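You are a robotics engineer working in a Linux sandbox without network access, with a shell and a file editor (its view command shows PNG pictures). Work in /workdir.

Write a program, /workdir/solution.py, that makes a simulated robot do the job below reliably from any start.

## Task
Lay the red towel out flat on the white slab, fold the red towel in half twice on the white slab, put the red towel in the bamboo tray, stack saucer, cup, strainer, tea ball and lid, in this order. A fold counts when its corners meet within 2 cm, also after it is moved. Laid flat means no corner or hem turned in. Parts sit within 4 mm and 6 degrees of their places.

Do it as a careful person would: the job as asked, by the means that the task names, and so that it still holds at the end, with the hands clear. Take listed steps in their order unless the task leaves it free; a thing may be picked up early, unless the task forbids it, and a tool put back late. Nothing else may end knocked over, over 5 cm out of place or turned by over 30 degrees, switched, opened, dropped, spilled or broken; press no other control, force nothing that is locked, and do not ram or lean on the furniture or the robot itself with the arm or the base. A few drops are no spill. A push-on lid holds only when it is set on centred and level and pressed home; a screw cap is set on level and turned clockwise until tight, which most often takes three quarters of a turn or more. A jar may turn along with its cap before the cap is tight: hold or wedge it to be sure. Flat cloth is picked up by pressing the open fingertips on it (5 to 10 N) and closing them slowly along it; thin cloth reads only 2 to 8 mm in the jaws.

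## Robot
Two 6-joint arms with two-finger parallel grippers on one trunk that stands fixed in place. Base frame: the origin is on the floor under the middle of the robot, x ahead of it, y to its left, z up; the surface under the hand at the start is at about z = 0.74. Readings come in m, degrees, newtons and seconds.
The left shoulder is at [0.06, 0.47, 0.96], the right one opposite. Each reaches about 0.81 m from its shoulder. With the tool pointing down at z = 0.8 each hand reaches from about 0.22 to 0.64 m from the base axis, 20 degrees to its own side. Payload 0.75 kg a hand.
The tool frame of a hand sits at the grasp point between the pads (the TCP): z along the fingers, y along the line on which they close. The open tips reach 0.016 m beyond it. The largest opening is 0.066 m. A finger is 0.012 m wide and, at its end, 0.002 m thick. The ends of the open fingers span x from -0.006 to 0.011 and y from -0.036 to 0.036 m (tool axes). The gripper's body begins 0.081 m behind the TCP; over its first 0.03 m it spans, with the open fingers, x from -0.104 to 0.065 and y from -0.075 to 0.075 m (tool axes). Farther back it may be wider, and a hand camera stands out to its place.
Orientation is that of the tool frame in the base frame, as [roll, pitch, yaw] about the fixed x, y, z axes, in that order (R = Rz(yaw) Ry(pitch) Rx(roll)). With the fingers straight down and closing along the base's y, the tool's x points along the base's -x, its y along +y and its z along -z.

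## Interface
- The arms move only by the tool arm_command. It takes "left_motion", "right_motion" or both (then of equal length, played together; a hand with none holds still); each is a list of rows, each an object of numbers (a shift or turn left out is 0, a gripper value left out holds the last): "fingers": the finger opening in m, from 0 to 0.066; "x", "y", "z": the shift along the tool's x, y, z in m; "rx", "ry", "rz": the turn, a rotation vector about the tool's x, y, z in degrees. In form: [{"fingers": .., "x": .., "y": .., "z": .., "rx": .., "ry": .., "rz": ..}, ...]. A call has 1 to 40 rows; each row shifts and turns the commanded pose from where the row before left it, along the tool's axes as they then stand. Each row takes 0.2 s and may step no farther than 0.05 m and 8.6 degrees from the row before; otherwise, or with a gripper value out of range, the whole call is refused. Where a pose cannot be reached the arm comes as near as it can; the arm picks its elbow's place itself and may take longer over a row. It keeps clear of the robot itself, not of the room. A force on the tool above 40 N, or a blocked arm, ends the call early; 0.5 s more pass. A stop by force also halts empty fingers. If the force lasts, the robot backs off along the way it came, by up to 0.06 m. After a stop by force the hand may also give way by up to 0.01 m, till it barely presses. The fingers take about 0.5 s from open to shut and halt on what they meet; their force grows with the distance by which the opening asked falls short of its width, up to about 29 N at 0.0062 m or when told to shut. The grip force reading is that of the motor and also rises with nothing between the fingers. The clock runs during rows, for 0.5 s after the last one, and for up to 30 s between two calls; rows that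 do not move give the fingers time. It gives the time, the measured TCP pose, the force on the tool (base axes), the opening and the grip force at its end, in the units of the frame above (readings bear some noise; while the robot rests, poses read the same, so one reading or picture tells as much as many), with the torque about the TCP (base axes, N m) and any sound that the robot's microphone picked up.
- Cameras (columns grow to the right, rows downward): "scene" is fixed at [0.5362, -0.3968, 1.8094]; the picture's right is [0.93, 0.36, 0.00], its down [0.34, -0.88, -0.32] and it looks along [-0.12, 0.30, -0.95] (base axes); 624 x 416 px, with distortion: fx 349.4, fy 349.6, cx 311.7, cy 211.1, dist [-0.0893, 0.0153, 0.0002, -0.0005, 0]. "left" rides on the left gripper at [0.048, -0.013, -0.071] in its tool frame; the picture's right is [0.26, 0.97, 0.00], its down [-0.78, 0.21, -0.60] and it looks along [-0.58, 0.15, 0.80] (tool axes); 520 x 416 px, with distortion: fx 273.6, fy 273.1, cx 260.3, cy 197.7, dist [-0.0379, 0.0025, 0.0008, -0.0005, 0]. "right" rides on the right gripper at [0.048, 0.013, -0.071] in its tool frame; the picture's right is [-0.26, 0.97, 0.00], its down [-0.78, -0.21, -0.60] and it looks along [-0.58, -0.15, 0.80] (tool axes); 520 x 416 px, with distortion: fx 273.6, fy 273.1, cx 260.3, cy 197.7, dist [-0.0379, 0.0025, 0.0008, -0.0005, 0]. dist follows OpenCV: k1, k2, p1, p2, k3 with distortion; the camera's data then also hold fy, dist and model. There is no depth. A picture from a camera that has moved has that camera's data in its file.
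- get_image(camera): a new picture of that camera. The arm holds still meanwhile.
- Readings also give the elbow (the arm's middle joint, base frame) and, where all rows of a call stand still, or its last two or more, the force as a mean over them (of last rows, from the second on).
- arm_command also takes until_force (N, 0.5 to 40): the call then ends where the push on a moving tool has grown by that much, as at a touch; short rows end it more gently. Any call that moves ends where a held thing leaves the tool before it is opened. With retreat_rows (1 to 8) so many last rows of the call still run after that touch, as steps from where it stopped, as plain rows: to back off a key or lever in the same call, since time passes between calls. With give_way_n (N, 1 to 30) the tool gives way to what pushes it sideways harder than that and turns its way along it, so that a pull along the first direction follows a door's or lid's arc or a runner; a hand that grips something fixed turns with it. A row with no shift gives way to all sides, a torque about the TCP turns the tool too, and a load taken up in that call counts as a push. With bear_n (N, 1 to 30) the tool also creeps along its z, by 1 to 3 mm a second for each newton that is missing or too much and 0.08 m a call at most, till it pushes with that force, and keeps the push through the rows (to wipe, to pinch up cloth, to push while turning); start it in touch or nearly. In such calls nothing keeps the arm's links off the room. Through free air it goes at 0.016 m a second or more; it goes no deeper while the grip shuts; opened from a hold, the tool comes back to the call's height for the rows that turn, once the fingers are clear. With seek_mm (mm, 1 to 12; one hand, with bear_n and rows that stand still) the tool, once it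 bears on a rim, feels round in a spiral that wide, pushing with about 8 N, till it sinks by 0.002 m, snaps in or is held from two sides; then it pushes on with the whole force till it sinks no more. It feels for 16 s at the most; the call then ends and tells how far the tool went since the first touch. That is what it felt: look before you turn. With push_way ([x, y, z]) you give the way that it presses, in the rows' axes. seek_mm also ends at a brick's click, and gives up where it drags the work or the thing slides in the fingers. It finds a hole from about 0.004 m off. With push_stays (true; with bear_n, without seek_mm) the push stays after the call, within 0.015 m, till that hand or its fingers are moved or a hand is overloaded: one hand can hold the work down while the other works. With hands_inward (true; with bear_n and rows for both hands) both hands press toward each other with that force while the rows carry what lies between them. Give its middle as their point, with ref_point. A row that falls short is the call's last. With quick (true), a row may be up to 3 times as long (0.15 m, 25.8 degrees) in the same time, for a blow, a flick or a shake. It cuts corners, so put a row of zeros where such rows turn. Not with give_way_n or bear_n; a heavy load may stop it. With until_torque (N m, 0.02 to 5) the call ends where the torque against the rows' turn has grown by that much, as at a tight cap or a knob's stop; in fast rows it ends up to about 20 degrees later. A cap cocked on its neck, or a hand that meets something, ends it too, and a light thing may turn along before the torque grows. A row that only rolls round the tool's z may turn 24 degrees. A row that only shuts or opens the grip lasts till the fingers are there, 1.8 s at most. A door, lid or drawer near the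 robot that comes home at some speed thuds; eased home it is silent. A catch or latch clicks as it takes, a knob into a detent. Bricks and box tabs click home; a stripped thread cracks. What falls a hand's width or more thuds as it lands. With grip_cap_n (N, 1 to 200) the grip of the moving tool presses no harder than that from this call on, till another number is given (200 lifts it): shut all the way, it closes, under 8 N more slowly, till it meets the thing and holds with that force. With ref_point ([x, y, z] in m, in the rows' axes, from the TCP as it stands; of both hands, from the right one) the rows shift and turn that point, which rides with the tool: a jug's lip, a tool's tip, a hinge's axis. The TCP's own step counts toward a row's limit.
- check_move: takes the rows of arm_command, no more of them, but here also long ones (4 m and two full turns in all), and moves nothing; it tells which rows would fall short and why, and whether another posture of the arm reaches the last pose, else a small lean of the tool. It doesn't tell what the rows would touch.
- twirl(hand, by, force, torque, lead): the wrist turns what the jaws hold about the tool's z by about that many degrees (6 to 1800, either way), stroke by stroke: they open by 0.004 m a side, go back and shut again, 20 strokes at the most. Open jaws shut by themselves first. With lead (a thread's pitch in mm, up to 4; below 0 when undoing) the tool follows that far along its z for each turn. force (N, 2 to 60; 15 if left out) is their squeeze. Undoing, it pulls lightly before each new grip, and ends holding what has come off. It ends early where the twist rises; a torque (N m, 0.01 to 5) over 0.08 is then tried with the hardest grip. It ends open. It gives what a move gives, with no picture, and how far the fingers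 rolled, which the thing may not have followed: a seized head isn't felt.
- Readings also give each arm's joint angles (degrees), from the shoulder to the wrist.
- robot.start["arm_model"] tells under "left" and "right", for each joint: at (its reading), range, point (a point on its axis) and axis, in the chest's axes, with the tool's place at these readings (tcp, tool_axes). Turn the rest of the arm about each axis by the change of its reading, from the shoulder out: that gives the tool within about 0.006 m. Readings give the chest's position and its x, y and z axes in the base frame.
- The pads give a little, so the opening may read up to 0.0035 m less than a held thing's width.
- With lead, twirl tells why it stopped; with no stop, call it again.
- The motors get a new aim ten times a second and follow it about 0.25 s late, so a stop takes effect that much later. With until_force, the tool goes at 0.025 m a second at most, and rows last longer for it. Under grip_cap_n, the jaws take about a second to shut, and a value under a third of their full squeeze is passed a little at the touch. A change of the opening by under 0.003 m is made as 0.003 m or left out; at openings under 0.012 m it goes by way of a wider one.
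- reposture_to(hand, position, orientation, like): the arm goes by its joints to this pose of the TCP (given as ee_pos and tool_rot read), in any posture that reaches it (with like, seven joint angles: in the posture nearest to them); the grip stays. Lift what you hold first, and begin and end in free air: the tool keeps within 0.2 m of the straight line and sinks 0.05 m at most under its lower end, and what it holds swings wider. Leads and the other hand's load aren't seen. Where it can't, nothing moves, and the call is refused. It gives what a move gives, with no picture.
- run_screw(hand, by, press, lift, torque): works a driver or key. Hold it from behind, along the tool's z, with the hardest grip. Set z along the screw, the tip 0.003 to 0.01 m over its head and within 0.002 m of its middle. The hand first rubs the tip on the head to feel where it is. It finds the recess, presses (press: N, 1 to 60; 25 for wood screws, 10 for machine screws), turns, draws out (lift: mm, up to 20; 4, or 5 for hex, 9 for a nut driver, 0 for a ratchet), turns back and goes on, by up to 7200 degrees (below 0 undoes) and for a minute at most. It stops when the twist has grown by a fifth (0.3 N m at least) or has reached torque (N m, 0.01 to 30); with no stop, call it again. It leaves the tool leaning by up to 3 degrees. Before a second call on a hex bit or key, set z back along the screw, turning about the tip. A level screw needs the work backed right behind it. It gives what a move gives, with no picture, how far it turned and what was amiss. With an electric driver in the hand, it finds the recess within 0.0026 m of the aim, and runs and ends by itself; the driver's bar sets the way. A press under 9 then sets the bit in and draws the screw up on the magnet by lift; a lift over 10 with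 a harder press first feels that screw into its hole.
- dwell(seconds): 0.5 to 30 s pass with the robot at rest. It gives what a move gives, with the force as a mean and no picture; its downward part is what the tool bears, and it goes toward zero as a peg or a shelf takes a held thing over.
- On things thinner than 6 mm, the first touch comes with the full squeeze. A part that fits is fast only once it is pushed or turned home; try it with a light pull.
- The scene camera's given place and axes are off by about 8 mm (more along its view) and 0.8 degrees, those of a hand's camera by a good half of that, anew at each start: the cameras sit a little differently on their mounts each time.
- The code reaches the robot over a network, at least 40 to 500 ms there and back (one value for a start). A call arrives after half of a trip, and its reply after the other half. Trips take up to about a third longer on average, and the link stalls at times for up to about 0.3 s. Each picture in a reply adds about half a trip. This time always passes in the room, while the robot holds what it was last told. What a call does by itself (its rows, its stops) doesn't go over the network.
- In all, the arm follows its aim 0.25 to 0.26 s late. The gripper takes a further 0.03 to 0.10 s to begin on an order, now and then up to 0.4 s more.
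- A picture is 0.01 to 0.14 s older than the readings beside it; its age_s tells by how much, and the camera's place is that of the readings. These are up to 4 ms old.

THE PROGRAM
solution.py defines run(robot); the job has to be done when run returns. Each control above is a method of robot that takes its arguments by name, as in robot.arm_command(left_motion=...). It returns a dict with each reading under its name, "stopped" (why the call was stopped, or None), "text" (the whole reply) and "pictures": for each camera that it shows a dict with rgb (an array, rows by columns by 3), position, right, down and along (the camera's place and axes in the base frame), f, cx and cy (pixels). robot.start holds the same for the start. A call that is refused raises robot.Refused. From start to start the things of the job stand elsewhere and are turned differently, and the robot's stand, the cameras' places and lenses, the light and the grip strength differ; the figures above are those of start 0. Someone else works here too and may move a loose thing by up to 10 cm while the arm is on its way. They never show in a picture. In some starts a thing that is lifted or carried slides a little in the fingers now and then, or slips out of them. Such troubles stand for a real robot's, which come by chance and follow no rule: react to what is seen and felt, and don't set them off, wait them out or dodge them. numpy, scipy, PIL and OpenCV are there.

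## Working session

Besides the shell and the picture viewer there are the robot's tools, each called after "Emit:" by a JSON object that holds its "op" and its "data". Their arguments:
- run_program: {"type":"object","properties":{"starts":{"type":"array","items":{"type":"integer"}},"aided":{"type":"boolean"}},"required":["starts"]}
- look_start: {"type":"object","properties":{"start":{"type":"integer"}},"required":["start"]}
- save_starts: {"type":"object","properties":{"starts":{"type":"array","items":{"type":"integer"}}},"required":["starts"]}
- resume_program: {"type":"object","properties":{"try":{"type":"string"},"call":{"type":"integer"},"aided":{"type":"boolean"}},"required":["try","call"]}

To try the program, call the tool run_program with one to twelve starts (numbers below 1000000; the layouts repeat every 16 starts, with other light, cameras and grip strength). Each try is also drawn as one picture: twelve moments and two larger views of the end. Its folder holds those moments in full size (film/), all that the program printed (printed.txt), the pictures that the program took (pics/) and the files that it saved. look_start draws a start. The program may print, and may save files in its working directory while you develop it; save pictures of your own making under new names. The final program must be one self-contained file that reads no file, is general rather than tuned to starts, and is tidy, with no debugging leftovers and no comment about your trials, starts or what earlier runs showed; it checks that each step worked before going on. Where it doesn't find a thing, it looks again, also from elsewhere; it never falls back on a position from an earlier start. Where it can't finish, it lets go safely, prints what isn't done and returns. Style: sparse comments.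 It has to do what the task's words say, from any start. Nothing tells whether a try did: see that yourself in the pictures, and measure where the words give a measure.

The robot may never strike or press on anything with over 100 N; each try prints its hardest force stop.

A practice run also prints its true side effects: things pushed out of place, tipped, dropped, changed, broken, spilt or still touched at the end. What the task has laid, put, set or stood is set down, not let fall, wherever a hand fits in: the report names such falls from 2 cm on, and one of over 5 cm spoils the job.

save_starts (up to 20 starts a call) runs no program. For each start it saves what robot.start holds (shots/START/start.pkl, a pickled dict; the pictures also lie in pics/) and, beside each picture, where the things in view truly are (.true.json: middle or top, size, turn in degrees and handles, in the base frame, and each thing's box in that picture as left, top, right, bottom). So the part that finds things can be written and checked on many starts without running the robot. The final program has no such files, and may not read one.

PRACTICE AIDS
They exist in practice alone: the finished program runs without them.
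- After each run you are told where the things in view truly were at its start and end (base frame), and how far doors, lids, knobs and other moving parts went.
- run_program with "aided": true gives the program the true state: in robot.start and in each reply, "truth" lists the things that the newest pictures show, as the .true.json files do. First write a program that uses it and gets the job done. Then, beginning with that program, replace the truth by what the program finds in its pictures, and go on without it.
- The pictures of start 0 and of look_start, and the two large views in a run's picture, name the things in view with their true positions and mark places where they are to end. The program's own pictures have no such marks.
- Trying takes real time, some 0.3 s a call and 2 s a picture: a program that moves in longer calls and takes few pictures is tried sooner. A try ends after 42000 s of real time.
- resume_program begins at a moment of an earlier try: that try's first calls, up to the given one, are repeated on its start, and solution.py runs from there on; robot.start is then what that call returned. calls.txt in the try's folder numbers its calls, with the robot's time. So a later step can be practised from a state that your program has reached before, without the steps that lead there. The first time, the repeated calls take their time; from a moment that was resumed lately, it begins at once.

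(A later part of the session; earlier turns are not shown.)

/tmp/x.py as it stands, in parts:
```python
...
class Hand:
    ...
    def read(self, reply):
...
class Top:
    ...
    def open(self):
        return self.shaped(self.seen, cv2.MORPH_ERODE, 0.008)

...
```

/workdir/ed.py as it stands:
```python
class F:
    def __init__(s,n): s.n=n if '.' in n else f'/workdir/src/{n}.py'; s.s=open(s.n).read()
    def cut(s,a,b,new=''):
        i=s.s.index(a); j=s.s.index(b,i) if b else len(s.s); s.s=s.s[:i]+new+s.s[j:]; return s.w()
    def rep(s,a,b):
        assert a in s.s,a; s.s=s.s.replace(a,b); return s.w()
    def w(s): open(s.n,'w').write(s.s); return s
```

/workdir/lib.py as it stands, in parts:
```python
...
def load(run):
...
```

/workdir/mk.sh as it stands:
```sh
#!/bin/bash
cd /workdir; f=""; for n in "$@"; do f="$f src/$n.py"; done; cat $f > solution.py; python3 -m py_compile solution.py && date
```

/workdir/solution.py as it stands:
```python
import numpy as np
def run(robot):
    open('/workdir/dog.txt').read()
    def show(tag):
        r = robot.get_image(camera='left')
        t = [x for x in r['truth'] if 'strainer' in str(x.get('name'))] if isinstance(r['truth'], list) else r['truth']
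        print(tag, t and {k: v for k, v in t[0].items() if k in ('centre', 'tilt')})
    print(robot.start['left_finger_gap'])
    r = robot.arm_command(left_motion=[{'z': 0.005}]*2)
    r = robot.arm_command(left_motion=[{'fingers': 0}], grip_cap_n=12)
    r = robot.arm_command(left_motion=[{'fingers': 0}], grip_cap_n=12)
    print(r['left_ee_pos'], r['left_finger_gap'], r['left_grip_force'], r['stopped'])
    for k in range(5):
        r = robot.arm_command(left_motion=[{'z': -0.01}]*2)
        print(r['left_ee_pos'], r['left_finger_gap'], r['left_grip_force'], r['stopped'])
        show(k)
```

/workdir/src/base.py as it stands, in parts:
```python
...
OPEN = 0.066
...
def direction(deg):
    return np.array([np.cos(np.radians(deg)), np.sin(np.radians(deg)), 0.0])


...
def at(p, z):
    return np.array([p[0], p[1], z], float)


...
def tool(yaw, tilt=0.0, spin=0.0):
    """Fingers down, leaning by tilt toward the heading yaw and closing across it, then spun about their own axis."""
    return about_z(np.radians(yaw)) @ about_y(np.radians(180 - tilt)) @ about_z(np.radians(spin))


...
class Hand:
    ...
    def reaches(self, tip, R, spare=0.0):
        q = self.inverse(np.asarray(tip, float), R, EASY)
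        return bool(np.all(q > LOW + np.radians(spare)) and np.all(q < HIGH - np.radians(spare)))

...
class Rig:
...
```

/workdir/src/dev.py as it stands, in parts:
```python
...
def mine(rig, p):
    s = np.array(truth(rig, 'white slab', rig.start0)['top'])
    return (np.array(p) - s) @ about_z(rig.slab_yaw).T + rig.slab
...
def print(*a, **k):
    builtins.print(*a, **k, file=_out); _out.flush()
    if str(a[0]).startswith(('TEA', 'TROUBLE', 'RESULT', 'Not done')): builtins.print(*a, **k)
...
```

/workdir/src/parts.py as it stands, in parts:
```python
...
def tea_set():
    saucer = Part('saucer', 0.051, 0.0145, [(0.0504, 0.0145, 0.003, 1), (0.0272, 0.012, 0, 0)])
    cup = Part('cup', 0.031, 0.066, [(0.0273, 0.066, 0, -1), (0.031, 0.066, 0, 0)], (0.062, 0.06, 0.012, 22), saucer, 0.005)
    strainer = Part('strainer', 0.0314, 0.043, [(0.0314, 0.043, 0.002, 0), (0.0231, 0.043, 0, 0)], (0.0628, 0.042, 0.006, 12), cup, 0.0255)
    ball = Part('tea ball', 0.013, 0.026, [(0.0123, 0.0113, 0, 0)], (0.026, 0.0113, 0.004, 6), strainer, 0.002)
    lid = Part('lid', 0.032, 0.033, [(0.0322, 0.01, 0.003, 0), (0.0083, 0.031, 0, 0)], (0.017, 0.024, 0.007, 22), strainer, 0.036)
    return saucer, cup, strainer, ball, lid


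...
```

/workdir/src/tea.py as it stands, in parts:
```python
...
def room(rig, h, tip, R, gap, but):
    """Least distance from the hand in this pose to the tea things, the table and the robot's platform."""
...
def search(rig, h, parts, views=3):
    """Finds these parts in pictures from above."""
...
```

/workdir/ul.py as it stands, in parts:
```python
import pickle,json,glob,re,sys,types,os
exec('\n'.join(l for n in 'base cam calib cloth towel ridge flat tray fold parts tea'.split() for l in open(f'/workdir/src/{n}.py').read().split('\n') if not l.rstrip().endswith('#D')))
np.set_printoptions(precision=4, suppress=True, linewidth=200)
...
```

Emit:
{"op": "resume_program", "data": {"try": "194_start212", "call": 112, "aided": true}}

```text
start 212: the program ran to its end; ended at 169 s after 13 calls; force stops 0; side effects: tea strainer is still touched; picture: runs/197_start212/film.png
truly, at the start (base frame, m): red towel middle [0.569, 0.129, 0.764], its own corners [[0.626, 0.22, 0.741], [0.52, 0.125, 0.741], [0.514, 0.022, 0.741], [0.688, 0.154, 0.741]], 22% lying open; white slab top [0.448, 0.03, 0.74], turned -90.0 degrees; towel tray top [0.437, -0.258, 0.746], turned -76.0 degrees; green saucer middle [0.302, 0.361, 0.757], turned 94.0 degrees; green tea cup middle [0.408, 0.405, 0.783], turned -88.0 degrees; tea strainer middle [0.439, 0.311, 0.771], turned -88.0 degrees; pressed tea ball middle [0.526, 0.315, 0.762], turned -89.0 degrees; green cup lid middle [0.678, 0.369, 0.756], turned -109.0 degrees; tea board middle [0.412, 0.358, 0.747], turned -88.0 degrees; bamboo tray middle [0.437, -0.258, 0.751], turned -76.0 degrees
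truly, at the end (base frame, m): red towel middle [0.569, 0.129, 0.764], its own corners [[0.626, 0.22, 0.741], [0.52, 0.125, 0.741], [0.514, 0.022, 0.741], [0.688, 0.154, 0.741]], 22% lying open; white slab top [0.448, 0.03, 0.74], turned -90.0 degrees; towel tray top [0.437, -0.258, 0.746], turned -76.0 degrees; green saucer middle [0.302, 0.361, 0.757], turned 94.0 degrees; green tea cup middle [0.304, 0.36, 0.788], turned -100.0 degrees; tea strainer middle [0.43, 0.312, 0.859], turned -89.0 degrees; pressed tea ball middle [0.526, 0.315, 0.762], turned -89.0 degrees; green cup lid middle [0.678, 0.369, 0.756], turned -109.0 degrees; tea board middle [0.412, 0.358, 0.747], turned -88.0 degrees; bamboo tray middle [0.437, -0.258, 0.751], turned -76.0 degrees
0.066
[0.4418, 0.3077, 0.7942] 0.06 9.6 None
[0.437, 0.3099, 0.8012] 0.0598 9.9 None
0 {'centre': [0.432, 0.314, 0.779], 'tilt': 0}
[0.4375, 0.309, 0.8228] 0.0602 11.2 None
1 {'centre': [0.432, 0.312, 0.8], 'tilt': 0}
[0.4361, 0.3093, 0.8427] 0.06 10.6 None
2 {'centre': [0.43, 0.313, 0.82], 'tilt': 0}
[0.4351, 0.3097, 0.8618] 0.06 10.5 None
3 {'centre': [0.43, 0.313, 0.839], 'tilt': 1}
[0.4356, 0.3094, 0.8817] 0.06 10.8 None
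4 {'centre': [0.43, 0.312, 0.859], 'tilt': 1}
```

```bash
cd /workdir && python3 - <<'E'
from ed import *
F('parts').rep("(0.0628, 0.042, 0.006, 12)", "(0.0628, 0.042, 0.012, 12)")
E
./mk.sh base cam calib cloth dev towel ridge flat tray fold parts tea e66; for r in 166_start71 173_start84 174_start95 161_start32 165_start46 165_start48 165_start49 166_start66 193_start216; do echo $r $(grep -A30 "SLIP 0" runs/$r/mine.txt | grep -m1 " see " | cut -c1-120); done
```

```text
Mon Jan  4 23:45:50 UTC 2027
166_start71 see cup [0.5858 0.323 0.7422] tilt 0 support 0.13 T[ 9044.6 -493.5 60798. ] t140
173_start84 see cup [0.3076 0.3517 0.7569] tilt 21 support 0.07 T[-88.7 -43.6 6.7] t88
174_start95 see cup [0.3994 0.2932 0.7552] tilt 0 support 0.96 T[-0.3 -0. -1.2] t0
161_start32 see cup [0.3237 0.2579 0.7526] tilt 0 support 1.00 T[ 0.6 -0.2 -1. ] t0
165_start46 see cup [0.311 0.286 0.7545] tilt 0 support 1.00 T[-0.1 0.3 -0.9] t0
165_start48 see cup [0.3234 0.2589 0.7542] tilt 0 support 0.99 T[ 0.2 -0.1 -0.8] t0
165_start49 see cup [0.295 0.3694 0.7566] tilt 0 support 0.92 T[0.2 1.1 3.4] t0
166_start66 see cup [0.3121 0.3478 0.7555] tilt 0 support 0.98 T[ 0.2 -0.9 -0.2] t0
193_start216 see cup [0.4348 0.2198 0.7522] tilt 0 support 0.97 T[ 0.5 1.4 -0.6] t0
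```

Emit:
{"op": "run_program", "data": {"starts": [32,46,48,49,66,216,212,84], "aided": true}}

```text
start 32: the program ran to its end; ended at 264 s after 178 calls; force stops 0; side effects: none; picture: runs/198_start32/film.png
truly, at the start (base frame, m): red towel middle [0.526, 0.111, 0.76], its own corners [[0.582, 0.207, 0.742], [0.473, 0.121, 0.741], [0.503, -0.007, 0.741], [0.597, 0.148, 0.744]], 25% lying open; white slab top [0.448, -0.02, 0.74], turned -90.0 degrees; towel tray top [0.464, -0.36, 0.746], turned -104.0 degrees; green saucer middle [0.318, 0.258, 0.757], turned -25.0 degrees; green tea cup middle [0.421, 0.372, 0.783], turned -90.0 degrees; tea strainer middle [0.634, 0.316, 0.761], turned 72.0 degrees; pressed tea ball middle [0.535, 0.277, 0.762], turned -91.0 degrees; green cup lid middle [0.309, 0.372, 0.766], turned 86.0 degrees; tea board middle [0.423, 0.325, 0.747], turned -90.0 degrees; bamboo tray middle [0.464, -0.36, 0.751], turned -104.0 degrees
truly, at the end (base frame, m): red towel middle [0.526, 0.111, 0.76], its own corners [[0.582, 0.207, 0.742], [0.473, 0.121, 0.741], [0.503, -0.007, 0.741], [0.597, 0.148, 0.744]], 25% lying open; white slab top [0.448, -0.02, 0.74], turned -90.0 degrees; towel tray top [0.464, -0.36, 0.746], turned -104.0 degrees; green saucer middle [0.318, 0.258, 0.757], turned -25.0 degrees; green tea cup middle [0.318, 0.258, 0.788], turned -114.0 degrees; tea strainer middle [0.317, 0.259, 0.802], turned 47.0 degrees; green cup lid middle [0.317, 0.258, 0.833], turned 69.0 degrees; tea board middle [0.423, 0.325, 0.747], turned -90.0 degrees; bamboo tray middle [0.464, -0.36, 0.751], turned -104.0 degrees
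TEA [('0.0', '31'), ('1.4', '14'), ('4.0', '-7'), ('1.0', '31')] 264.3

start 46: the program ran to its end; ended at 415 s after 339 calls; force stops 0; side effects: none; picture: runs/198_start46/film.png
truly, at the start (base frame, m): red towel middle [0.556, 0.089, 0.761], its own corners [[0.548, 0.211, 0.742], [0.506, 0.069, 0.741], [0.584, -0.026, 0.741], [0.62, 0.194, 0.741]], 25% lying open; white slab top [0.448, -0.02, 0.74], turned -90.0 degrees; towel tray top [0.449, -0.399, 0.746], turned -77.0 degrees; green saucer middle [0.31, 0.285, 0.757], turned -88.0 degrees; green tea cup middle [0.423, 0.307, 0.783], turned -13.0 degrees; tea strainer middle [0.705, 0.229, 0.761], turned 41.0 degrees; pressed tea ball middle [0.515, 0.273, 0.762], turned -89.0 degrees; green cup lid middle [0.534, 0.367, 0.766], turned 127.0 degrees; tea board middle [0.401, 0.316, 0.747], turned -88.0 degrees; bamboo tray middle [0.449, -0.399, 0.751], turned -77.0 degrees
truly, at the end (base frame, m): red towel middle [0.556, 0.089, 0.761], its own corners [[0.548, 0.211, 0.742], [0.506, 0.069, 0.741], [0.584, -0.026, 0.741], [0.62, 0.194, 0.741]], 25% lying open; white slab top [0.448, -0.02, 0.74], turned -90.0 degrees; towel tray top [0.449, -0.399, 0.746], turned -77.0 degrees; green saucer middle [0.311, 0.285, 0.757], turned -87.0 degrees; green cup lid middle [0.31, 0.283, 0.833], turned 118.0 degrees; tea board middle [0.401, 0.317, 0.747], turned -88.0 degrees; bamboo tray middle [0.449, -0.399, 0.751], turned -77.0 degrees
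TROUBLE the lid is not in its place

start 48: the program ran to its end; ended at 238 s after 138 calls; force stops 0; side effects: none; picture: runs/198_start48/film.png
truly, at the start (base frame, m): red towel middle [0.526, 0.111, 0.76], its own corners [[0.582, 0.207, 0.742], [0.473, 0.121, 0.741], [0.503, -0.007, 0.741], [0.597, 0.148, 0.744]], 25% lying open; white slab top [0.448, -0.02, 0.74], turned -90.0 degrees; towel tray top [0.464, -0.36, 0.746], turned -104.0 degrees; green saucer middle [0.318, 0.258, 0.757], turned -25.0 degrees; green tea cup middle [0.421, 0.372, 0.783], turned -90.0 degrees; tea strainer middle [0.634, 0.316, 0.761], turned 72.0 degrees; pressed tea ball middle [0.535, 0.277, 0.762], turned -91.0 degrees; green cup lid middle [0.309, 0.372, 0.766], turned 86.0 degrees; tea board middle [0.423, 0.325, 0.747], turned -90.0 degrees; bamboo tray middle [0.464, -0.36, 0.751], turned -104.0 degrees
truly, at the end (base frame, m): red towel middle [0.526, 0.111, 0.76], its own corners [[0.582, 0.207, 0.742], [0.473, 0.121, 0.741], [0.503, -0.007, 0.741], [0.597, 0.148, 0.744]], 25% lying open; white slab top [0.448, -0.02, 0.74], turned -90.0 degrees; towel tray top [0.464, -0.36, 0.746], turned -104.0 degrees; green saucer middle [0.318, 0.258, 0.757], turned -25.0 degrees; green tea cup middle [0.319, 0.259, 0.788], turned -113.0 degrees; green cup lid middle [0.318, 0.259, 0.833], turned 69.0 degrees; tea board middle [0.423, 0.325, 0.747], turned -90.0 degrees; bamboo tray middle [0.464, -0.36, 0.751], turned -104.0 degrees
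TEA [('1.4', '31'), ('1.4', '14'), ('2.0', '-7'), ('1.0', '31')] 237.4

start 49: the program ran to its end; ended at 208 s after 146 calls; force stops 0; side effects: none; picture: runs/198_start49/film.png
truly, at the start (base frame, m): red towel middle [0.51, 0.071, 0.762], its own corners [[0.546, 0.179, 0.742], [0.462, 0.062, 0.741], [0.536, -0.044, 0.741], [0.604, 0.168, 0.741]], 24% lying open; white slab top [0.448, -0.02, 0.74], turned -90.0 degrees; towel tray top [0.408, -0.34, 0.746], turned -89.0 degrees; green saucer middle [0.306, 0.364, 0.757], turned -4.0 degrees; green tea cup middle [0.402, 0.37, 0.783], turned -92.0 degrees; tea strainer middle [0.427, 0.254, 0.771], turned -108.0 degrees; pressed tea ball middle [0.512, 0.27, 0.762], turned -94.0 degrees; green cup lid middle [0.548, 0.386, 0.766], turned 112.0 degrees; tea board middle [0.402, 0.323, 0.747], turned -92.0 degrees; bamboo tray middle [0.408, -0.34, 0.751], turned -89.0 degrees
truly, at the end (base frame, m): red towel middle [0.51, 0.071, 0.762], its own corners [[0.546, 0.179, 0.742], [0.462, 0.062, 0.741], [0.536, -0.044, 0.741], [0.604, 0.168, 0.741]], 24% lying open; white slab top [0.448, -0.02, 0.74], turned -90.0 degrees; towel tray top [0.408, -0.34, 0.746], turned -89.0 degrees; green saucer middle [0.306, 0.364, 0.757], turned -4.0 degrees; green tea cup middle [0.307, 0.364, 0.788], turned -99.0 degrees; green cup lid middle [0.307, 0.365, 0.833], turned 103.0 degrees; tea board middle [0.402, 0.323, 0.747], turned -92.0 degrees; bamboo tray middle [0.408, -0.34, 0.751], turned -89.0 degrees
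TEA [('1.0', '31'), ('1.0', '14'), ('4.2', '-7'), ('1.4', '31')] 208.3

start 66: the program ran to its end; ended at 178 s after 109 calls; force stops 0; side effects: none; picture: runs/198_start66/film.png
truly, at the start (base frame, m): red towel middle [0.595, 0.174, 0.762], its own corners [[0.614, 0.284, 0.742], [0.545, 0.157, 0.741], [0.584, 0.044, 0.741], [0.68, 0.236, 0.741]], 23% lying open; white slab top [0.448, 0.03, 0.74], turned -90.0 degrees; towel tray top [0.466, -0.365, 0.746], turned -78.0 degrees; green saucer middle [0.314, 0.348, 0.757], turned -168.0 degrees; green tea cup middle [0.676, 0.348, 0.773], turned 108.0 degrees; tea strainer middle [0.435, 0.305, 0.771], turned 163.0 degrees; pressed tea ball middle [0.535, 0.327, 0.762], turned -91.0 degrees; green cup lid middle [0.483, 0.446, 0.766], turned 3.0 degrees; tea board middle [0.423, 0.375, 0.747], turned -90.0 degrees; bamboo tray middle [0.466, -0.365, 0.751], turned -78.0 degrees
truly, at the end (base frame, m): red towel middle [0.595, 0.174, 0.762], its own corners [[0.614, 0.284, 0.742], [0.545, 0.157, 0.741], [0.584, 0.044, 0.741], [0.68, 0.236, 0.741]], 23% lying open; white slab top [0.448, 0.03, 0.74], turned -90.0 degrees; towel tray top [0.466, -0.365, 0.746], turned -78.0 degrees; green saucer middle [0.317, 0.349, 0.757], turned -169.0 degrees; green tea cup middle [0.317, 0.348, 0.791], turned 93.0 degrees; tea strainer middle [0.435, 0.305, 0.771], turned 163.0 degrees; pressed tea ball middle [0.535, 0.327, 0.762], turned -91.0 degrees; green cup lid middle [0.483, 0.446, 0.766], turned 3.0 degrees; tea board middle [0.423, 0.375, 0.747], turned -90.0 degrees; bamboo tray middle [0.466, -0.365, 0.751], turned -78.0 degrees
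TROUBLE the cup was not found

start 216: the program ran to its end; ended at 240 s after 170 calls; force stops 0; side effects: none; picture: runs/198_start216/film.png
truly, at the start (base frame, m): red towel middle [0.578, 0.054, 0.761], its own corners [[0.61, 0.162, 0.741], [0.527, 0.043, 0.741], [0.551, -0.066, 0.741], [0.642, 0.111, 0.741]], 19% lying open; white slab top [0.498, -0.07, 0.74], turned -90.0 degrees; towel tray top [0.456, -0.425, 0.746], turned -86.0 degrees; green saucer middle [0.426, 0.22, 0.757], turned -86.0 degrees; green tea cup middle [0.51, 0.302, 0.783], turned -86.0 degrees; tea strainer middle [0.544, 0.209, 0.771], turned -86.0 degrees; pressed tea ball middle [0.631, 0.216, 0.762], turned -87.0 degrees; green cup lid middle [0.612, 0.305, 0.766], turned -86.0 degrees; tea board middle [0.515, 0.255, 0.747], turned -86.0 degrees; bamboo tray middle [0.456, -0.425, 0.751], turned -86.0 degrees
truly, at the end (base frame, m): red towel middle [0.578, 0.054, 0.761], its own corners [[0.61, 0.162, 0.741], [0.527, 0.043, 0.741], [0.551, -0.066, 0.741], [0.642, 0.111, 0.741]], 19% lying open; white slab top [0.498, -0.07, 0.74], turned -90.0 degrees; towel tray top [0.456, -0.425, 0.746], turned -86.0 degrees; green saucer middle [0.426, 0.22, 0.757], turned -86.0 degrees; green tea cup middle [0.427, 0.219, 0.788], turned -99.0 degrees; green cup lid middle [0.426, 0.22, 0.833], turned -104.0 degrees; tea board middle [0.515, 0.255, 0.747], turned -86.0 degrees; bamboo tray middle [0.456, -0.425, 0.751], turned -86.0 degrees
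TEA [('1.4', '31'), ('1.4', '14'), ('4.1', '-7'), ('0.0', '31')] 240.0

start 212: the program ran to its end; ended at 259 s after 170 calls; force stops 0; side effects: none; picture: runs/198_start212/film.png
truly, at the start (base frame, m): red towel middle [0.569, 0.129, 0.764], its own corners [[0.626, 0.22, 0.741], [0.52, 0.125, 0.741], [0.514, 0.022, 0.741], [0.688, 0.154, 0.741]], 22% lying open; white slab top [0.448, 0.03, 0.74], turned -90.0 degrees; towel tray top [0.437, -0.258, 0.746], turned -76.0 degrees; green saucer middle [0.302, 0.361, 0.757], turned 94.0 degrees; green tea cup middle [0.408, 0.405, 0.783], turned -88.0 degrees; tea strainer middle [0.439, 0.311, 0.771], turned -88.0 degrees; pressed tea ball middle [0.526, 0.315, 0.762], turned -89.0 degrees; green cup lid middle [0.678, 0.369, 0.756], turned -109.0 degrees; tea board middle [0.412, 0.358, 0.747], turned -88.0 degrees; bamboo tray middle [0.437, -0.258, 0.751], turned -76.0 degrees
truly, at the end (base frame, m): red towel middle [0.569, 0.129, 0.764], its own corners [[0.626, 0.22, 0.741], [0.52, 0.125, 0.741], [0.514, 0.022, 0.741], [0.688, 0.154, 0.741]], 22% lying open; white slab top [0.448, 0.03, 0.74], turned -90.0 degrees; towel tray top [0.437, -0.258, 0.746], turned -76.0 degrees; green saucer middle [0.302, 0.361, 0.757], turned 94.0 degrees; green tea cup middle [0.301, 0.363, 0.788], turned -101.0 degrees; green cup lid middle [0.3, 0.363, 0.833], turned -106.0 degrees; tea board middle [0.412, 0.358, 0.747], turned -88.0 degrees; bamboo tray middle [0.437, -0.258, 0.751], turned -76.0 degrees
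TEA [('2.2', '31'), ('1.0', '14'), ('4.5', '-7'), ('0.0', '31')] 258.7

start 84: the program ran to its end; ended at 221 s after 141 calls; force stops 0; side effects: none; picture: runs/198_start84/film.png
truly, at the start (base frame, m): red towel middle [0.569, 0.129, 0.764], its own corners [[0.626, 0.22, 0.741], [0.52, 0.125, 0.741], [0.514, 0.022, 0.741], [0.688, 0.154, 0.741]], 22% lying open; white slab top [0.448, 0.03, 0.74], turned -90.0 degrees; towel tray top [0.437, -0.258, 0.746], turned -76.0 degrees; green saucer middle [0.302, 0.361, 0.757], turned 94.0 degrees; green tea cup middle [0.408, 0.405, 0.783], turned -88.0 degrees; tea strainer middle [0.439, 0.311, 0.771], turned -88.0 degrees; pressed tea ball middle [0.526, 0.315, 0.762], turned -89.0 degrees; green cup lid middle [0.678, 0.369, 0.756], turned -109.0 degrees; tea board middle [0.412, 0.358, 0.747], turned -88.0 degrees; bamboo tray middle [0.437, -0.258, 0.751], turned -76.0 degrees
truly, at the end (base frame, m): red towel middle [0.569, 0.129, 0.764], its own corners [[0.626, 0.22, 0.741], [0.52, 0.125, 0.741], [0.514, 0.022, 0.741], [0.688, 0.154, 0.741]], 22% lying open; white slab top [0.448, 0.03, 0.74], turned -90.0 degrees; towel tray top [0.437, -0.258, 0.746], turned -76.0 degrees; green saucer middle [0.302, 0.361, 0.757], turned 94.0 degrees; green tea cup middle [0.303, 0.36, 0.788], turned -100.0 degrees; green cup lid middle [0.303, 0.359, 0.833], turned -131.0 degrees; tea board middle [0.412, 0.358, 0.747], turned -88.0 degrees; bamboo tray middle [0.437, -0.258, 0.751], turned -76.0 degrees
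TEA [('1.4', '31'), ('0.0', '14'), ('1.4', '-7'), ('1.0', '31')] 221.0
```

```bash
cd /workdir && grep -c SLIP runs/198*/mine.txt | tr '\n' ' '; echo; for s in 66 46; do echo == $s; sed -n '/^cup/,$p' runs/198_start$s/mine.txt | cut -c1-150 | head -62; done; for s in 32 49 216 212; do echo == $s; sed -n '/^tea ball/,/^lid/p' runs/198_start$s/mine.txt | cut -c1-130 | grep -v "low\|lid\|^tea"; done
```

```text
runs/198_start212/mine.txt:0 runs/198_start216/mine.txt:0 runs/198_start32/mine.txt:2 runs/198_start46/mine.txt:1 runs/198_start48/mine.txt:0 runs/198_start49/mine.txt:0 runs/198_start66/mine.txt:0 runs/198_start84/mine.txt:0 
== 66
cup 69.3
   at grip [0.7 0.5 2. ] tilt 12 gap 0.061 19.6
   low [-0.2 -0.4 -0.4] 0.93
   down [-0.7  0.   4.5] [-1.5  0.4  1.6]
   see cup [0.3112 0.3466 0.7554] tilt 0 support 0.91 T[ 0.4 -1.2  0.7] t0
   cup off [-1.6 -1.1  5.5] 0.53
   at grip [ 0.7  0.2 -0. ] tilt 0 gap 0.0609 19.3
   low [-0.4  0.4 -0.1] 0.94
   down [-0.8  1.2  2.3] [ 4.4 -1.  -3.9]
   see cup [0.3047 0.3473 0.7585] tilt 5 support 0.53 T[-7.4 -0.3  0.6] t8
   spot cup [(array([0.2508, 0.3256, 0.7397]), 0.2793872058391571), (array([0.3128, 0.3476, 0.7549]), 0.6841021776199341)]
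   spot cup [(array([0.248 , 0.336 , 0.7497]), 0.23039107024669647), (array([0.3128, 0.3496, 0.7549]), 0.7005972266197205)]
   see cup [0.3103 0.3495 0.7549] tilt 0 support 0.51 T[-4.3  0.7 -2.8] t8
   spot cup [(array([0.2768, 0.4036, 0.7397]), 0.280017614364624), (array([0.3128, 0.3476, 0.7549]), 0.6903201937675476)]
   spot cup [(array([0.252 , 0.322 , 0.7397]), 0.23695775866508484), (array([0.3128, 0.3496, 0.7549]), 0.7658783197402954)]
   see cup [0.305  0.3507 0.7591] tilt 5 support 0.56 T[-7.3  1.4  1.3] t8
   spot cup [(array([0.2488, 0.3316, 0.7397]), 0.28966256976127625), (array([0.3128, 0.3476, 0.7549]), 0.6941349506378174)]
TROUBLE the cup was not found
== 46
cup 57.7
   at grip [0.2 1.5 0.1] tilt 0 gap 0.0592 18.8
   low [0. 0. 0.] nan
   see saucer [0.31   0.2877 0.7549] tilt 7 support 0.63 T[0.6 3.5 4.9] t0
   base moved [1.1 3.  4.9]
   low [0. 0. 0.] nan
   down [-0.7 -0.4  3.3] [ 0.2 -0.5  2.6]
   see cup [0.3063 0.2869 0.7576] tilt 1 support 0.93 T[-0.9  0.2  2.3] t0
   cup off [-3.7 -0.8  2.7] 0.24
   at grip [ 0.5 -0.6  1.2] tilt 0 gap 0.0592 18.9
   low [0. 0. 0.] nan
   low [0. 0. 0.] nan
   down [-0.3 -0.6  3. ] [ 1.2 -1.   1.8]
   see cup [0.3089 0.286  0.7578] tilt 1 support 0.94 T[-1.2  0.3  2.5] t0
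   cup off [-1.1 -1.7  2.9] 0.24
   at grip [-0.5  0.2 -0.2] tilt 0 gap 0.0587 19.8
   low [0. 0. 0.] nan
   SLIP 0.0305 [0.3153 0.2862 0.8718]
   see cup [0.3092 0.2868 0.7578] tilt 1 support 0.93 T[-0.9  0.1  2.6] t0
   cup off [-0.8 -1.   2.9] 0.34
strainer 121.9
   at grip [ 0.3  1.1 -1.3] tilt 30 gap 0.0604 9.9
   see cup [0.3054 0.2908 0.7595] tilt 1 support 1.00 T[-4.8  3.8  4.2] t0
   base moved [-3.8  4.   1.6]
   low [0. 0. 0.] nan
   down [ 0.8 -0.7 15.6] [ 1.3 -3.2  0.3]
   see strainer [0.3075 0.2867 0.7835] tilt 1 support 0.91 T[-0.9  0.1  2.8] t0
   at grip [1.1 0.3 0.3] tilt 0 gap 0.0611 9.7
   low [0. 0. 0.] nan
   see cup [0.3098 0.2887 0.7598] tilt 0 support 0.99 T[1.1 1.9 4.5] t0
   base moved [ 4.4 -2.1  0.3]
   low [0. 0. 0.] nan
   down [-0.5 -0.8 11.8] [ 0.4 -1.6  3.2]
   see strainer [0.3079 0.2881 0.7833] tilt 1 support 0.91 T[-0.5  0.4  2.6] t0
tea ball 179.4
   at grip [ 0.6 -0.5  0.5] tilt 0 gap 0.025 5.9
   at grip [0.1 0.2 0.1] tilt 0 gap 0.025 7.5
   see strainer [0.3096 0.2895 0.7848] tilt 1 support 0.92 T[0.9 1.7 4. ] t0
   held [-2.7 -0.6 -6.5] 25 0.025
   low [-3.  -0.4  0.1] 0.17
   down [-0.1  0.7 25.9] [ 0.9 -0.4  2.6]
   ball [-2.6 -1.5  0. ] T[-0.4 -0.   5.2] t25
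lid 242.3
   at grip [0.6 0.1 1.4] tilt 0 gap 0.0154 20.2
   see strainer [0.3096 0.2902 0.7849] tilt 1 support 0.90 T[0.9 2.3 4.2] t0
   low [0. 0. 0.] nan
   down [-0.1 -0.5  3.6] [ 0.  -0.9  3.1]
   see lid [0.3103 0.2871 0.8162] tilt 1 support 0.79 T[ 0.2 -0.4 -0.6] t0
   at grip [-0.   0.6 -0.3] tilt 0 gap 0.0158 18.5
   low [0. 0. 0.] nan
   see strainer [0.3094 0.2896 0.7849] tilt 1 support 0.90 T[0.7 1.7 4.2] t0
   low [0. 0. 0.] nan
   down [-0.2 -0.6  4.5] [-0.2 -0.3  2.1]
   see lid [0.3105 0.2871 0.8158] tilt 2 support 0.82 T[ 0.3 -0.2 -1. ] t0
   at grip [1.  0.2 0.9] tilt 0 gap 0.0157 18.6
   low [0. 0. 0.] nan
   see strainer [0.3099 0.289  0.7851] tilt 1 support 0.90 T[1.2 2.1 4.3] t0
   low [0. 0. 0.] nan
   down [ 0.2 -0.8  3.4] [0.5 0.  2.6]
   see lid [0.3099 0.2869 0.8162] tilt 2 support 0.82 T[ 0.8 -0.2 -0.6] t0
   at grip [ 0.7 -0.8  1.1] tilt 0 gap 0.0154 21.8
   low [0. 0. 0.] nan
== 32
   at grip [ 0.6 -0.4  0.2] tilt 0 gap 0.0252 4.3
   at grip [ 0.4  0.7 -0.1] tilt 0 gap 0.0245 8.2
   see strainer [0.3234 0.258  0.7784] tilt 0 support 0.95 T[ 0.6 -0.8 -0.3] t0
   held [-0.9 -0.7 -6.9] 32 0.0245
   down [-0.9 -0.1 26.9] [-0.9  0.5 -5. ]
   ball [0.3 3.  0. ] T[ 0.9  0.2 -0.2] t25
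== 49
   at grip [ 0.8  0.2 -0.5] tilt 0 gap 0.0248 5.1
   at grip [0.  0.3 0.2] tilt 0 gap 0.0246 6.8
   see strainer [0.2964 0.37   0.7822] tilt 0 support 0.95 T[-0.6  0.6  3.5] t0
   held [ 0.4  0.7 -5. ] 33 0.0246
   down [ 0.6 -0.4 24.6] [ 1.5 -0.9  3.5]
   ball [3.7 4.1 0. ] T[-0.6  0.   3.7] t25
== 216
   at grip [0.6 0.8 1.3] tilt 12 gap 0.0248 4.7
   at grip [-0.1 -1.3  0.9] tilt 0 gap 0.025 6.1
   see strainer [0.4352 0.2207 0.7798] tilt 0 support 0.93 T[-0.1 -0.4 -0.6] t0
   held [-2.   0.7 -6.6] 25 0.0248
   down [ 0.1  0.9 24.9] [ 1.6 -0.8  1.8]
   ball [1.7 3.  0. ] T[-1.2 -0.4 -0.1] t25
== 212
   at grip [ 0.5 -1.2 -1. ] tilt 0 gap 0.0252 4.3
   at grip [ 0.5 -0.7  0.2] tilt 0 gap 0.0246 5.4
   see strainer [0.2985 0.3625 0.7815] tilt 0 support 0.95 T[-0.8 -0.6 -0.7] t0
   held [-2.5  0.7 -7.9] 34 0.0246
   down [-0.2  0.5 25.5] [ 1.3 -0.6  3.2]
   ball [-1.4  3.2  0. ] T[ 0.4 -1.2 -0.3] t25
```

```bash
cd /workdir && grep -B2 -A2 SLIP runs/198_start32/mine.txt | cut -c1-140; python3 - <<'E'
import glob,re
for f in sorted(glob.glob('runs/19[348]*/mine.txt')+glob.glob('runs/1[78]*/mine.txt')):
    t=open(f).read()
    m=re.search(r'\ntea ball.*?\nlid',t,re.S)
    if not m: continue
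    s=m[0]
    g=lambda p:(re.findall(p,s) or ['-'])[-1]
    print(f[5:-9].replace('_start','/'),'|',g(r'see strainer \[(0\.\d\d)\d* +(0\.\d\d).*T\[(.*?)\]'),'H',g(r'held (\[.*?\] \d+)'),'D',g(r'down (\[.*?\])'),'B',g(r'ball (\[.*)'))
E
grep -n "def tea_report" -A14 src/*.py | cut -c1-220
```

```text
cup 60.5
   at grip [-0.1  1.  -0.8] tilt 0 gap 0.0588 18.9
   SLIP 0.03 [0.4272 0.3732 0.8471]
   spot cup [(array([0.426 , 0.37  , 0.7481]), 0.7109880447387695)]
   at grip [ 0.6  0.2 -1.1] tilt 0 gap 0.0588 19.2
   SLIP 0.0317 [0.4249 0.3699 0.8277]
   spot cup [(array([0.424 , 0.366 , 0.7481]), 0.7200537919998169)]
   at grip [-0.6 -0.4 -0.9] tilt 0 gap 0.0588 19.0
172/69 | ('0.36', '0.24', '-0.  -0.8 -1. ') H - D [ 0.5 -1.  22.4] B [1.2 1.6 0. ] T[ 0.4  0.  -0.7] t25
172/75 | ('0.38', '0.34', '2.  0.4 0.5') H - D [ 0.3  0.8 22.9] B [0.4 3.5 0. ] T[1.8 0.8 0.6] t25
172/76 | ('0.30', '0.35', ' 0.9  0.2 -0. ') H - D [ 0.3  0.  19.9] B [2.2 1.2 0. ] T[-0.2  0.9  0.1] t25
173/80 | ('0.32', '0.25', ' 0.9 -1.1 -1. ') H - D [-0.2  0.2 22.8] B [1.  0.1 0. ] T[ 0.1 -0.7 -0.9] t25
173/81 | ('0.29', '0.37', '1.1 0.5 3.6') H - D [ 0.5  0.7 21. ] B [1.3 0.7 0. ] T[-0.4  0.3  4.5] t32
173/82 | ('0.31', '0.34', '1.5 0.4 0.3') H - D [ 0.6  0.5 20.9] B [ 1.  -0.3  0. ] T[ 0.4 -0.4  1.5] t32
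173/83 | ('0.34', '0.30', ' 0.5 -0.3  0.5') H - D [-1.   0.4 20.4] B [-0.5  2.4  0. ] T[0.8 0.5 0.4] t25
173/87 | ('0.68', '0.28', ' 1.1 -0.3 -0.4') H - D [-0.4 -0.  23.5] B [4. 0. 0.] T[ 3.1  0.1 -0.2] t25
173/90 | ('0.29', '0.25', '-0.4 -0.1 -0.3') H - D [-1.  -0.3 21.4] B [-0.5 -0.2  0. ] T[-0.1 -0.8  0. ] t25
174/100 | ('0.29', '0.36', ' 0.9 -0.7  0.5') H - D [ 0.3  0.5 21. ] B [1.  0.2 0. ] T[-0.4 -0.2  0.5] t25
174/101 | ('0.36', '0.24', ' 0.4 -1.  -1.1') H - D [ 0.4  1.  21.8] B [0.7 0.7 0. ] T[ 1.3 -0.4 -0.9] t25
174/102 | ('0.32', '0.24', '-0.6 -0.3 -1.1') H - D [ 0.2  0.5 20.8] B [ 0.  -0.5  0. ] T[-0.8 -0.1 -0.7] t25
174/92 | ('0.30', '0.36', '0.5 1.1 0.9') H - D [ 0.3  0.9 20.7] B [0.  2.5 0. ] T[0.6 0.4 0.9] t25
174/93 | ('0.34', '0.29', '-0.9 -1.2 -0.7') H - D [ 0.2  0.1 23.6] B [0. 0. 0.] T[-1.3 -1.1 -0.2] t25
174/95 | ('0.39', '0.29', '-0.2 -0.3 -0.6') H - D [ 0.5 -0.8 23.1] B [-2.7  1.2  0. ] T[-1.9 -0.1 -0.9] t132
174/96 | ('0.32', '0.25', '-0.6 -0.5 -0.4') H - D [-0.7  0.1 20.5] B [3.8 5.3 0. ] T[ 0.5  0.1 -0.3] t137
174/99 | ('0.34', '0.29', '-0.4 -0.6  0.4') H - D [-0.2  0.6 21.5] B [1. 0. 0.] T[-0.2 -0.6  0.5] t25
188/128 | ('0.32', '0.25', '-0.1 -0.1 -0.8') H - D [-0.1  0.3 23.4] B [1.1 1.  0. ] T[-0.  -0.8 -0.3] t25
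188/129 | ('0.29', '0.37', '-0.8  0.4  1.3') H - D [ 0.5  0.1 24.1] B [2.7 1.2 0. ] T[-0.4  0.6  1. ] t25
188/136 | ('0.43', '0.21', ' 0.9  0.9 -0.2') H - D [-0.5 -1.  23. ] B [ 0.3 -2.5  0. ] T[ 0.3  0.9 -0.1] t25
193/209 | ('0.29', '0.37', '0.4 0.3 3.1') H [-2.6  0.6 -5.8] 32 D [ 0.9  0.6 26.8] B [0. 5. 0.] T[0.7 0.3 2.9] t25
193/212 | ('0.29', '0.36', '0.3 0.1 0.3') H [ 1.5 -0.6 -4.9] 24 D [-0.3  0.1 22.3] B [-0.3 -1.5  0. ] T[ 0.6 -0.2  0.5] t25
193/216 | ('0.43', '0.21', ' 0.3  0.6 -0.4') H [-2.4 -0.8 -4.4] 25 D [ 0.1  0.9 22.1] B [ 2.  -0.2  0. ] T[-1.   1.5 -0. ] t25
193/217 | ('0.30', '0.28', ' 1.5 -1.1  0. ') H [-2.2  1.8 -4.7] 26 D [-1.1 -0.5 24. ] B [-2.9 -0.6  0. ] T[-3.4 -1.3 -0.6] t122
193/219 | ('0.38', '0.34', ' 1.8 -0.3  0.7') H [ 0.1  0.1 -5.2] 33 D [-0.9 -0.7 24.1] B [-1.2  1.6  0. ] T[1.4 0.  0.8] t25
193/220 | ('0.30', '0.36', ' 1.3 -0.2  0.1') H [-1.9 -0.8 -7.3] 26 D [-0.4 -0.8 25.7] B [ 0.3 -1.   0. ] T[1.6 0.1 0.2] t25
193/221 | ('0.35', '0.29', ' 0.2 -0.6 -0.1') H [-1.9 -0.  -8.1] 25 D [-0.1 -0.5 25.3] B [-0.7 -0.7  0. ] T[-0.4 -1.   0.1] t25
194/209 | ('0.29', '0.37', '-0.1  0.5  2.2') H [ 1.3  0.2 -4.8] 33 D [ 0.5  0.  24.9] B [ 4.5 -0.5  0. ] T[ 0.2  1.5 -0.2] t160
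194/215 | ('0.68', '0.28', ' 0.5 -1.8 -0.3') H [-0.4  0.7 -6.8] 26 D [ 0.8  0.7 29.2] B [6.5 0.  0. ] T[ 4.9 -1.8  0.1] t25
194/217 | ('0.30', '0.28', ' 1.  -1.1  0.1') H [ 1.9  1.2 -2. ] 25 D [ 0.4  0.5 22.1] B [0.6 0.8 0. ] T[ 0.7 -1.9  0.5] t25
194/220 | ('0.30', '0.35', ' 0.3  0.3 -0.6') H [-0.6 -0.8 -7.2] 32 D [ 0.6  0.1 25. ] B [-2.2  2.   0. ] T[ 0.2  0.2 -0.2] t25
194/221 | ('0.35', '0.29', ' 0.3 -1.1 -0.3') H [-0.3  0.2 -6.4] 26 D [ 0.5  1.  23.9] B [1.7 1.9 0. ] T[ 0.7 -0.6 -0.1] t25
198/212 | ('0.29', '0.36', '-0.8 -0.6 -0.7') H [-2.5  0.7 -7.9] 34 D [-0.2  0.5 25.5] B [-1.4  3.2  0. ] T[ 0.4 -1.2 -0.3] t25
198/216 | ('0.43', '0.22', '-0.1 -0.4 -0.6') H [-2.   0.7 -6.6] 25 D [ 0.1  0.9 24.9] B [1.7 3.  0. ] T[-1.2 -0.4 -0.1] t25
198/32 | ('0.32', '0.25', ' 0.6 -0.8 -0.3') H [-0.9 -0.7 -6.9] 32 D [-0.9 -0.1 26.9] B [0.3 3.  0. ] T[ 0.9  0.2 -0.2] t25
198/46 | ('0.30', '0.28', '0.9 1.7 4. ') H [-2.7 -0.6 -6.5] 25 D [-0.1  0.7 25.9] B [-2.6 -1.5  0. ] T[-0.4 -0.   5.2] t25
198/48 | ('0.32', '0.25', ' 0.9  0.1 -0.7') H [ 0.6  0.1 -4.7] 25 D [ 0.3 -0.  24.4] B [ 1.6 -1.2  0. ] T[-0.9  0.4 -0.5] t25
198/49 | ('0.29', '0.37', '-0.6  0.6  3.5') H [ 0.4  0.7 -5. ] 33 D [ 0.6 -0.4 24.6] B [3.7 4.1 0. ] T[-0.6  0.   3.7] t25
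198/84 | ('0.30', '0.35', ' 1.4 -0.9  0.5') H [-1.6  0.  -6.2] 25 D [ 0.2 -0.2 24.6] B [ 1.  -0.3  0. ] T[ 1.2 -0.   0.5] t25
src/dev.py:105:def tea_report(rig):
src/dev.py-106-    T = {t['name']: t for d in LOG for t in d['truth'] or []}
src/dev.py-107-    c = [np.array(T[n]['centre']) for n in ('green saucer', 'green tea cup', 'tea strainer', 'pressed tea ball', 'green cup lid')]
src/dev.py-108-    print('TEA', [('%.1f' % (dist(c[a], c[b]) * 1000), '%.0f' % ((c[a][2] - c[b][2]) * 1000)) for a, b in ((1, 0), (2, 1), (3, 2), (4, 2))], rig.last['clock'])
src/dev.py-109-import builtins, io
src/dev.py-110-_out = open('mine.txt', 'w')
src/dev.py-111-def print(*a, **k):
src/dev.py-112-    builtins.print(*a, **k, file=_out); _out.flush()
src/dev.py-113-    if str(a[0]).startswith(('TEA', 'TROUBLE', 'RESULT', 'Not done')): builtins.print(*a, **k)
src/dev.py-114-def tell(rig, tag):
src/dev.py-115-    t = truth(rig, reply=rig.seen)
src/dev.py-116-    if t: print('  [%s t=%.0f]' % (tag, rig.last['clock']), ((mine(rig, t['own_corners']) - rig.table * UP) * 1000).round().astype(int).tolist(), 'open', t['lies_open'], 'top', t['top_z'])
src/dev.py-117-    return t
src/dev.py-118-
src/dev.py-119-def from_corner(rig, p):
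```

```bash
cd /workdir && sed -n 1,40p src/dev.py | cut -c1-200; cat > w7.py <<'E'
import glob,pickle,numpy as np,sys
exec(''.join(open(f'src/{n}.py').read() for n in 'base cam'.split()))
for f in sorted(glob.glob('runs/%s*/log.pkl'%sys.argv[1])):
    S=pickle.load(open(f,'rb')); seq=[]
    for d in S['log']:
        b=[t for t in d['truth'] or [] if t['name']=='pressed tea ball']
        if b:
            k=(*b[0]['centre'],b[0].get('tilt'),b[0].get('turn',b[0].get('yaw')))
            if not seq or seq[-1]!=k: seq.append(k)
            last=b[0]
    print(f[5:-8],seq[:2],seq[-1][3:])
print(last)
E
python3 w7.py '19[348]'
```

```text
import pickle
np.set_printoptions(precision=4, suppress=True, linewidth=200)
LOG, MOVES = [], []
def truth(rig, name='red towel', reply=None):
    for t in (reply or rig.last).get('truth') or []:
        if t['name'] == name: return t
import sys
_look = Rig.look
def look(self, hand=None, tag=None):
    if tag is None:
        f, names = sys._getframe(1), []
        while f and len(names) < 8:
            if not f.f_code.co_name.startswith('<'): names.append(f.f_code.co_name)
            f = f.f_back
        tag = next(n for n in names if n not in ('overview', 'stand_back', 'hover', 'see_end', 'look_past'))
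    else: names = ['']
    v = _look(self, hand); LOG[-1].update(p=v.p, R=v.R, tag=tag, table=self.table)
    if names[0] == 'overview': tell(self, '%s #%d' % (tag, len(LOG) - 1))
    return v
Rig.look = look
def picture(self, cam):
    self.seen = self.robot.get_image(camera=cam); pic = self.seen['pictures'][cam]
    LOG.append(dict(tag='', cam=cam, pic=dict(pic, rgb=cv2.imencode('.jpg', pic['rgb'], [cv2.IMWRITE_JPEG_QUALITY, 93, cv2.IMWRITE_JPEG_SAMPLING_FACTOR, cv2.IMWRITE_JPEG_SAMPLING_FACTOR_444])[1]), tru
    return pic
Rig.picture = picture
_send = Rig.send
def send(self, tracks, **o):
    n = len(next(iter(tracks.values())))
    least = min(space(*(h.balls(*h.forward((tracks[h][k][0] if h in tracks else h.q) + h.offset), (tracks[h][k][1] if h in tracks else None) or h.gap) for h in self.hands)) for k in range(n - 1, -1, -
    if least < 0.012: print('!! hands %.0f mm apart' % (least * 1000), self.last['clock'])
    ok = _send(self, tracks, **o)
    MOVES.append({h.name: dict(aim=h.aim.copy(), goal=h.goal[0], order=h.order.copy(), q=h.q.copy(), F=h.force.copy(), gap=h.gap, moved=h in tracks, tip=h.tip) for h in self.hands} | dict(ok=ok, stopp
    if not ok and not o.get('until_force') and 'held thing' not in str(self.last['stopped']): print('!! call not played', self.last['clock'], self.last['stopped'], [l for l in self.last['text'].split(
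    return ok
Rig.send = send
def state(rig, tag, h=None):
    s = '%-8s t=%.0f ' % (tag, rig.last['clock'])
    for k in ([h] if h else rig.hands):
        s += '%s %s gap %.4f F %s | ' % (k.name[0], k.tip, k.gap, k.force)Traceback (most recent call last):
  File "/workdir/w7.py", line 5, in <module>
    for d in S['log']:
             ~^^^^^^^
KeyError: 'log'
```

```bash
cd /workdir && grep -n "^def save" -A2 src/dev.py | cut -c1-200; sed -i "s/S\['log'\]/next(v for k,v in S.items() if isinstance(v,list) and v and 'truth' in v[0])/" w7.py; python3 w7.py '19[348]'
```

```text
47:def save(**extra):
48-    pickle.dump(dict(pics=LOG, moves=MOVES, **extra), open('log.pkl', 'wb'))
49-
193_start209 [(0.512, 0.27, 0.762, 13, -94.0), (0.408, 0.367, 0.76, 32, -96.0)] (25, -93.0)
193_start212 [(0.526, 0.315, 0.762, 13, -89.0), (0.413, 0.405, 0.761, 25, -82.0)] (25, -98.0)
193_start215 [(0.51, 0.318, 0.762, 13, -92.0), (0.51, 0.319, 0.762, 13, -92.0)] (15, -92.0)
193_start216 [(0.631, 0.216, 0.762, 13, -87.0), (0.515, 0.302, 0.761, 25, -80.0)] (25, -96.0)
193_start217 [(0.53, 0.27, 0.762, 13, -87.0), (0.467, 0.261, 0.761, 25, -89.0)] (137, -60.0)
193_start219 [(0.584, 0.312, 0.762, 13, -94.0), (0.501, 0.313, 0.76, 32, -95.0)] (25, -99.0)
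193_start220 [(0.546, 0.359, 0.762, 13, -81.0), (0.414, 0.461, 0.761, 25, -68.0)] (25, -91.0)
193_start221 [(0.585, 0.327, 0.762, 13, -91.0), (0.475, 0.421, 0.761, 25, -81.0)] (25, -105.0)
194_start209 [(0.512, 0.27, 0.762, 13, -94.0), (0.409, 0.368, 0.76, 32, -84.0)] (137, 55.0)
194_start212 [(0.526, 0.315, 0.762, 13, -89.0)] (13, -89.0)
194_start215 [(0.51, 0.318, 0.762, 13, -92.0), (0.314, 0.442, 0.761, 25, -77.0)] (25, -132.0)
194_start217 [(0.53, 0.27, 0.762, 13, -87.0), (0.467, 0.262, 0.761, 25, -87.0)] (25, -92.0)
194_start220 [(0.546, 0.359, 0.762, 13, -81.0), (0.417, 0.458, 0.76, 32, -67.0)] (25, -99.0)
194_start221 [(0.585, 0.327, 0.762, 13, -91.0), (0.43, 0.395, 0.761, 25, -87.0)] (25, -110.0)
198_start212 [(0.526, 0.315, 0.762, 13, -89.0), (0.413, 0.403, 0.76, 32, -78.0)] (25, -98.0)
198_start216 [(0.631, 0.216, 0.762, 13, -87.0), (0.514, 0.302, 0.761, 25, -82.0)] (25, -89.0)
198_start32 [(0.535, 0.277, 0.762, 13, -91.0), (0.424, 0.364, 0.76, 32, -84.0)] (25, -109.0)
198_start46 [(0.515, 0.273, 0.762, 13, -89.0), (0.425, 0.308, 0.761, 25, -87.0)] (25, -84.0)
198_start48 [(0.535, 0.277, 0.762, 13, -91.0), (0.423, 0.374, 0.761, 25, -80.0)] (25, -104.0)
198_start49 [(0.512, 0.27, 0.762, 13, -94.0), (0.407, 0.371, 0.761, 25, -83.0)] (25, -19.0)
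198_start66 [(0.535, 0.327, 0.762, 13, -91.0)] (13, -91.0)
198_start84 [(0.526, 0.315, 0.762, 13, -89.0), (0.413, 0.405, 0.761, 25, -78.0)] (25, -92.0)
{'name': 'pressed tea ball', 'centre': [0.304, 0.359, 0.795], 'size': [0.026, 0.026, 0.026], 'yaw': -92.0, 'tilt': 25, 'foot_top_z': [0.776, 0.813]}
```

```bash
cd /workdir && sed -n 87,112p src/base.py | cut -c1-170; cat > w8.py <<'E'
import pickle,numpy as np
exec(''.join(open(f'src/{n}.py').read() for n in 'base cam calib cloth towel ridge flat tray fold parts tea'.split()).replace('Rig.look = look',''))
S=pickle.load(open('runs/194_start212/log.pkl','rb'))
class Rb: start=S['start']; Refused=Exception
rig=Rig(Rb); h=rig.left; rig.table=0.74
for d in (0.2,0.3,0.35,0.4,0.45,0.5,0.55,0.6,0.65,0.7):
    p=at(h.shoulder+d*direction(-35),0.76)
    out=[]
    for off in (0,45,90):
        t=[t for t in range(-60,86,3) if h.reaches(p,tool(-35+off,t),2)]
        out.append((min(t),max(t)) if t else None)
    print(d,p.round(2),out)
print([(t,round(room(rig,h,np.array([.5,.1,.755]),tool(-35,t),OPEN,[]),3)) for t in (-50,-40,-30,40,50,60,70)])
E
python3 w8.py
```

```text
class Hand:
    """Poses are those of the fingertips' middle; joint vectors are in radians, without the offsets the motors don't see."""

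    def __init__(self, name, start):
        self.name, self.side = name, 1.0 if name == 'left' else -1.0
        self.shoulder = np.array(start['chest position'], float) + start['arm_model'][name]['point'][1]
        self.offset, self.shift = np.zeros(6), np.zeros(3)
        self.mount = self.load = None
        self.read(start)
        self.order = self.aim = self.slack = self.q

    def links(self, q):
        upper = about_z(q[0]) @ about_y(q[1])
        fore = upper @ about_y(q[2])
        R = fore @ about_z(q[3]) @ about_y(q[4]) @ about_z(q[5])
        elbow = self.shoulder + self.shift + upper @ UPPER
        wrist = elbow + FORE * fore[:, 2]
        return elbow, wrist, wrist + WRIST * R[:, 2], R

    def forward(self, q):
        _, _, tcp, R = self.links(q)
        return tcp + R @ TIP, R

    def inverse(self, tip, R, near):
        w = tip - R @ TIP - WRIST * R[:, 2] - self.shoulder - self.shift
        upper, crook = np.linalg.norm(UPPER), np.arctan2(UPPER[0], UPPER[2])
0.2 [0.22 0.36 0.76] [(-60, 3), (-60, 84), (-60, 51)]
0.3 [0.31 0.3  0.76] [(-60, 9), (-60, 84), (-60, 84)]
0.35 [0.35 0.27 0.76] [(-60, 12), (-60, 54), (-60, 84)]
0.4 [0.39 0.24 0.76] [(-48, 15), (-60, 66), (-60, 84)]
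0.45 [0.43 0.21 0.76] [(-36, 18), (-45, 81), (-60, 78)]
0.5 [0.47 0.18 0.76] [(-21, 24), (-30, 84), (-60, 66)]
0.55 [0.51 0.15 0.76] [(-9, 27), (-12, 84), (-45, 48)]
0.6 [0.55 0.13 0.76] [(3, 30), (6, 84), None]
0.65 [0.59 0.1  0.76] [(18, 36), (27, 69), None]
0.7 [0.63 0.07 0.76] [(33, 42), None, None]
[(-50, 0.004), (-40, 0.024), (-30, 0.025), (40, 0.021), (50, 0.009), (60, -0.008), (70, -0.026)]
```

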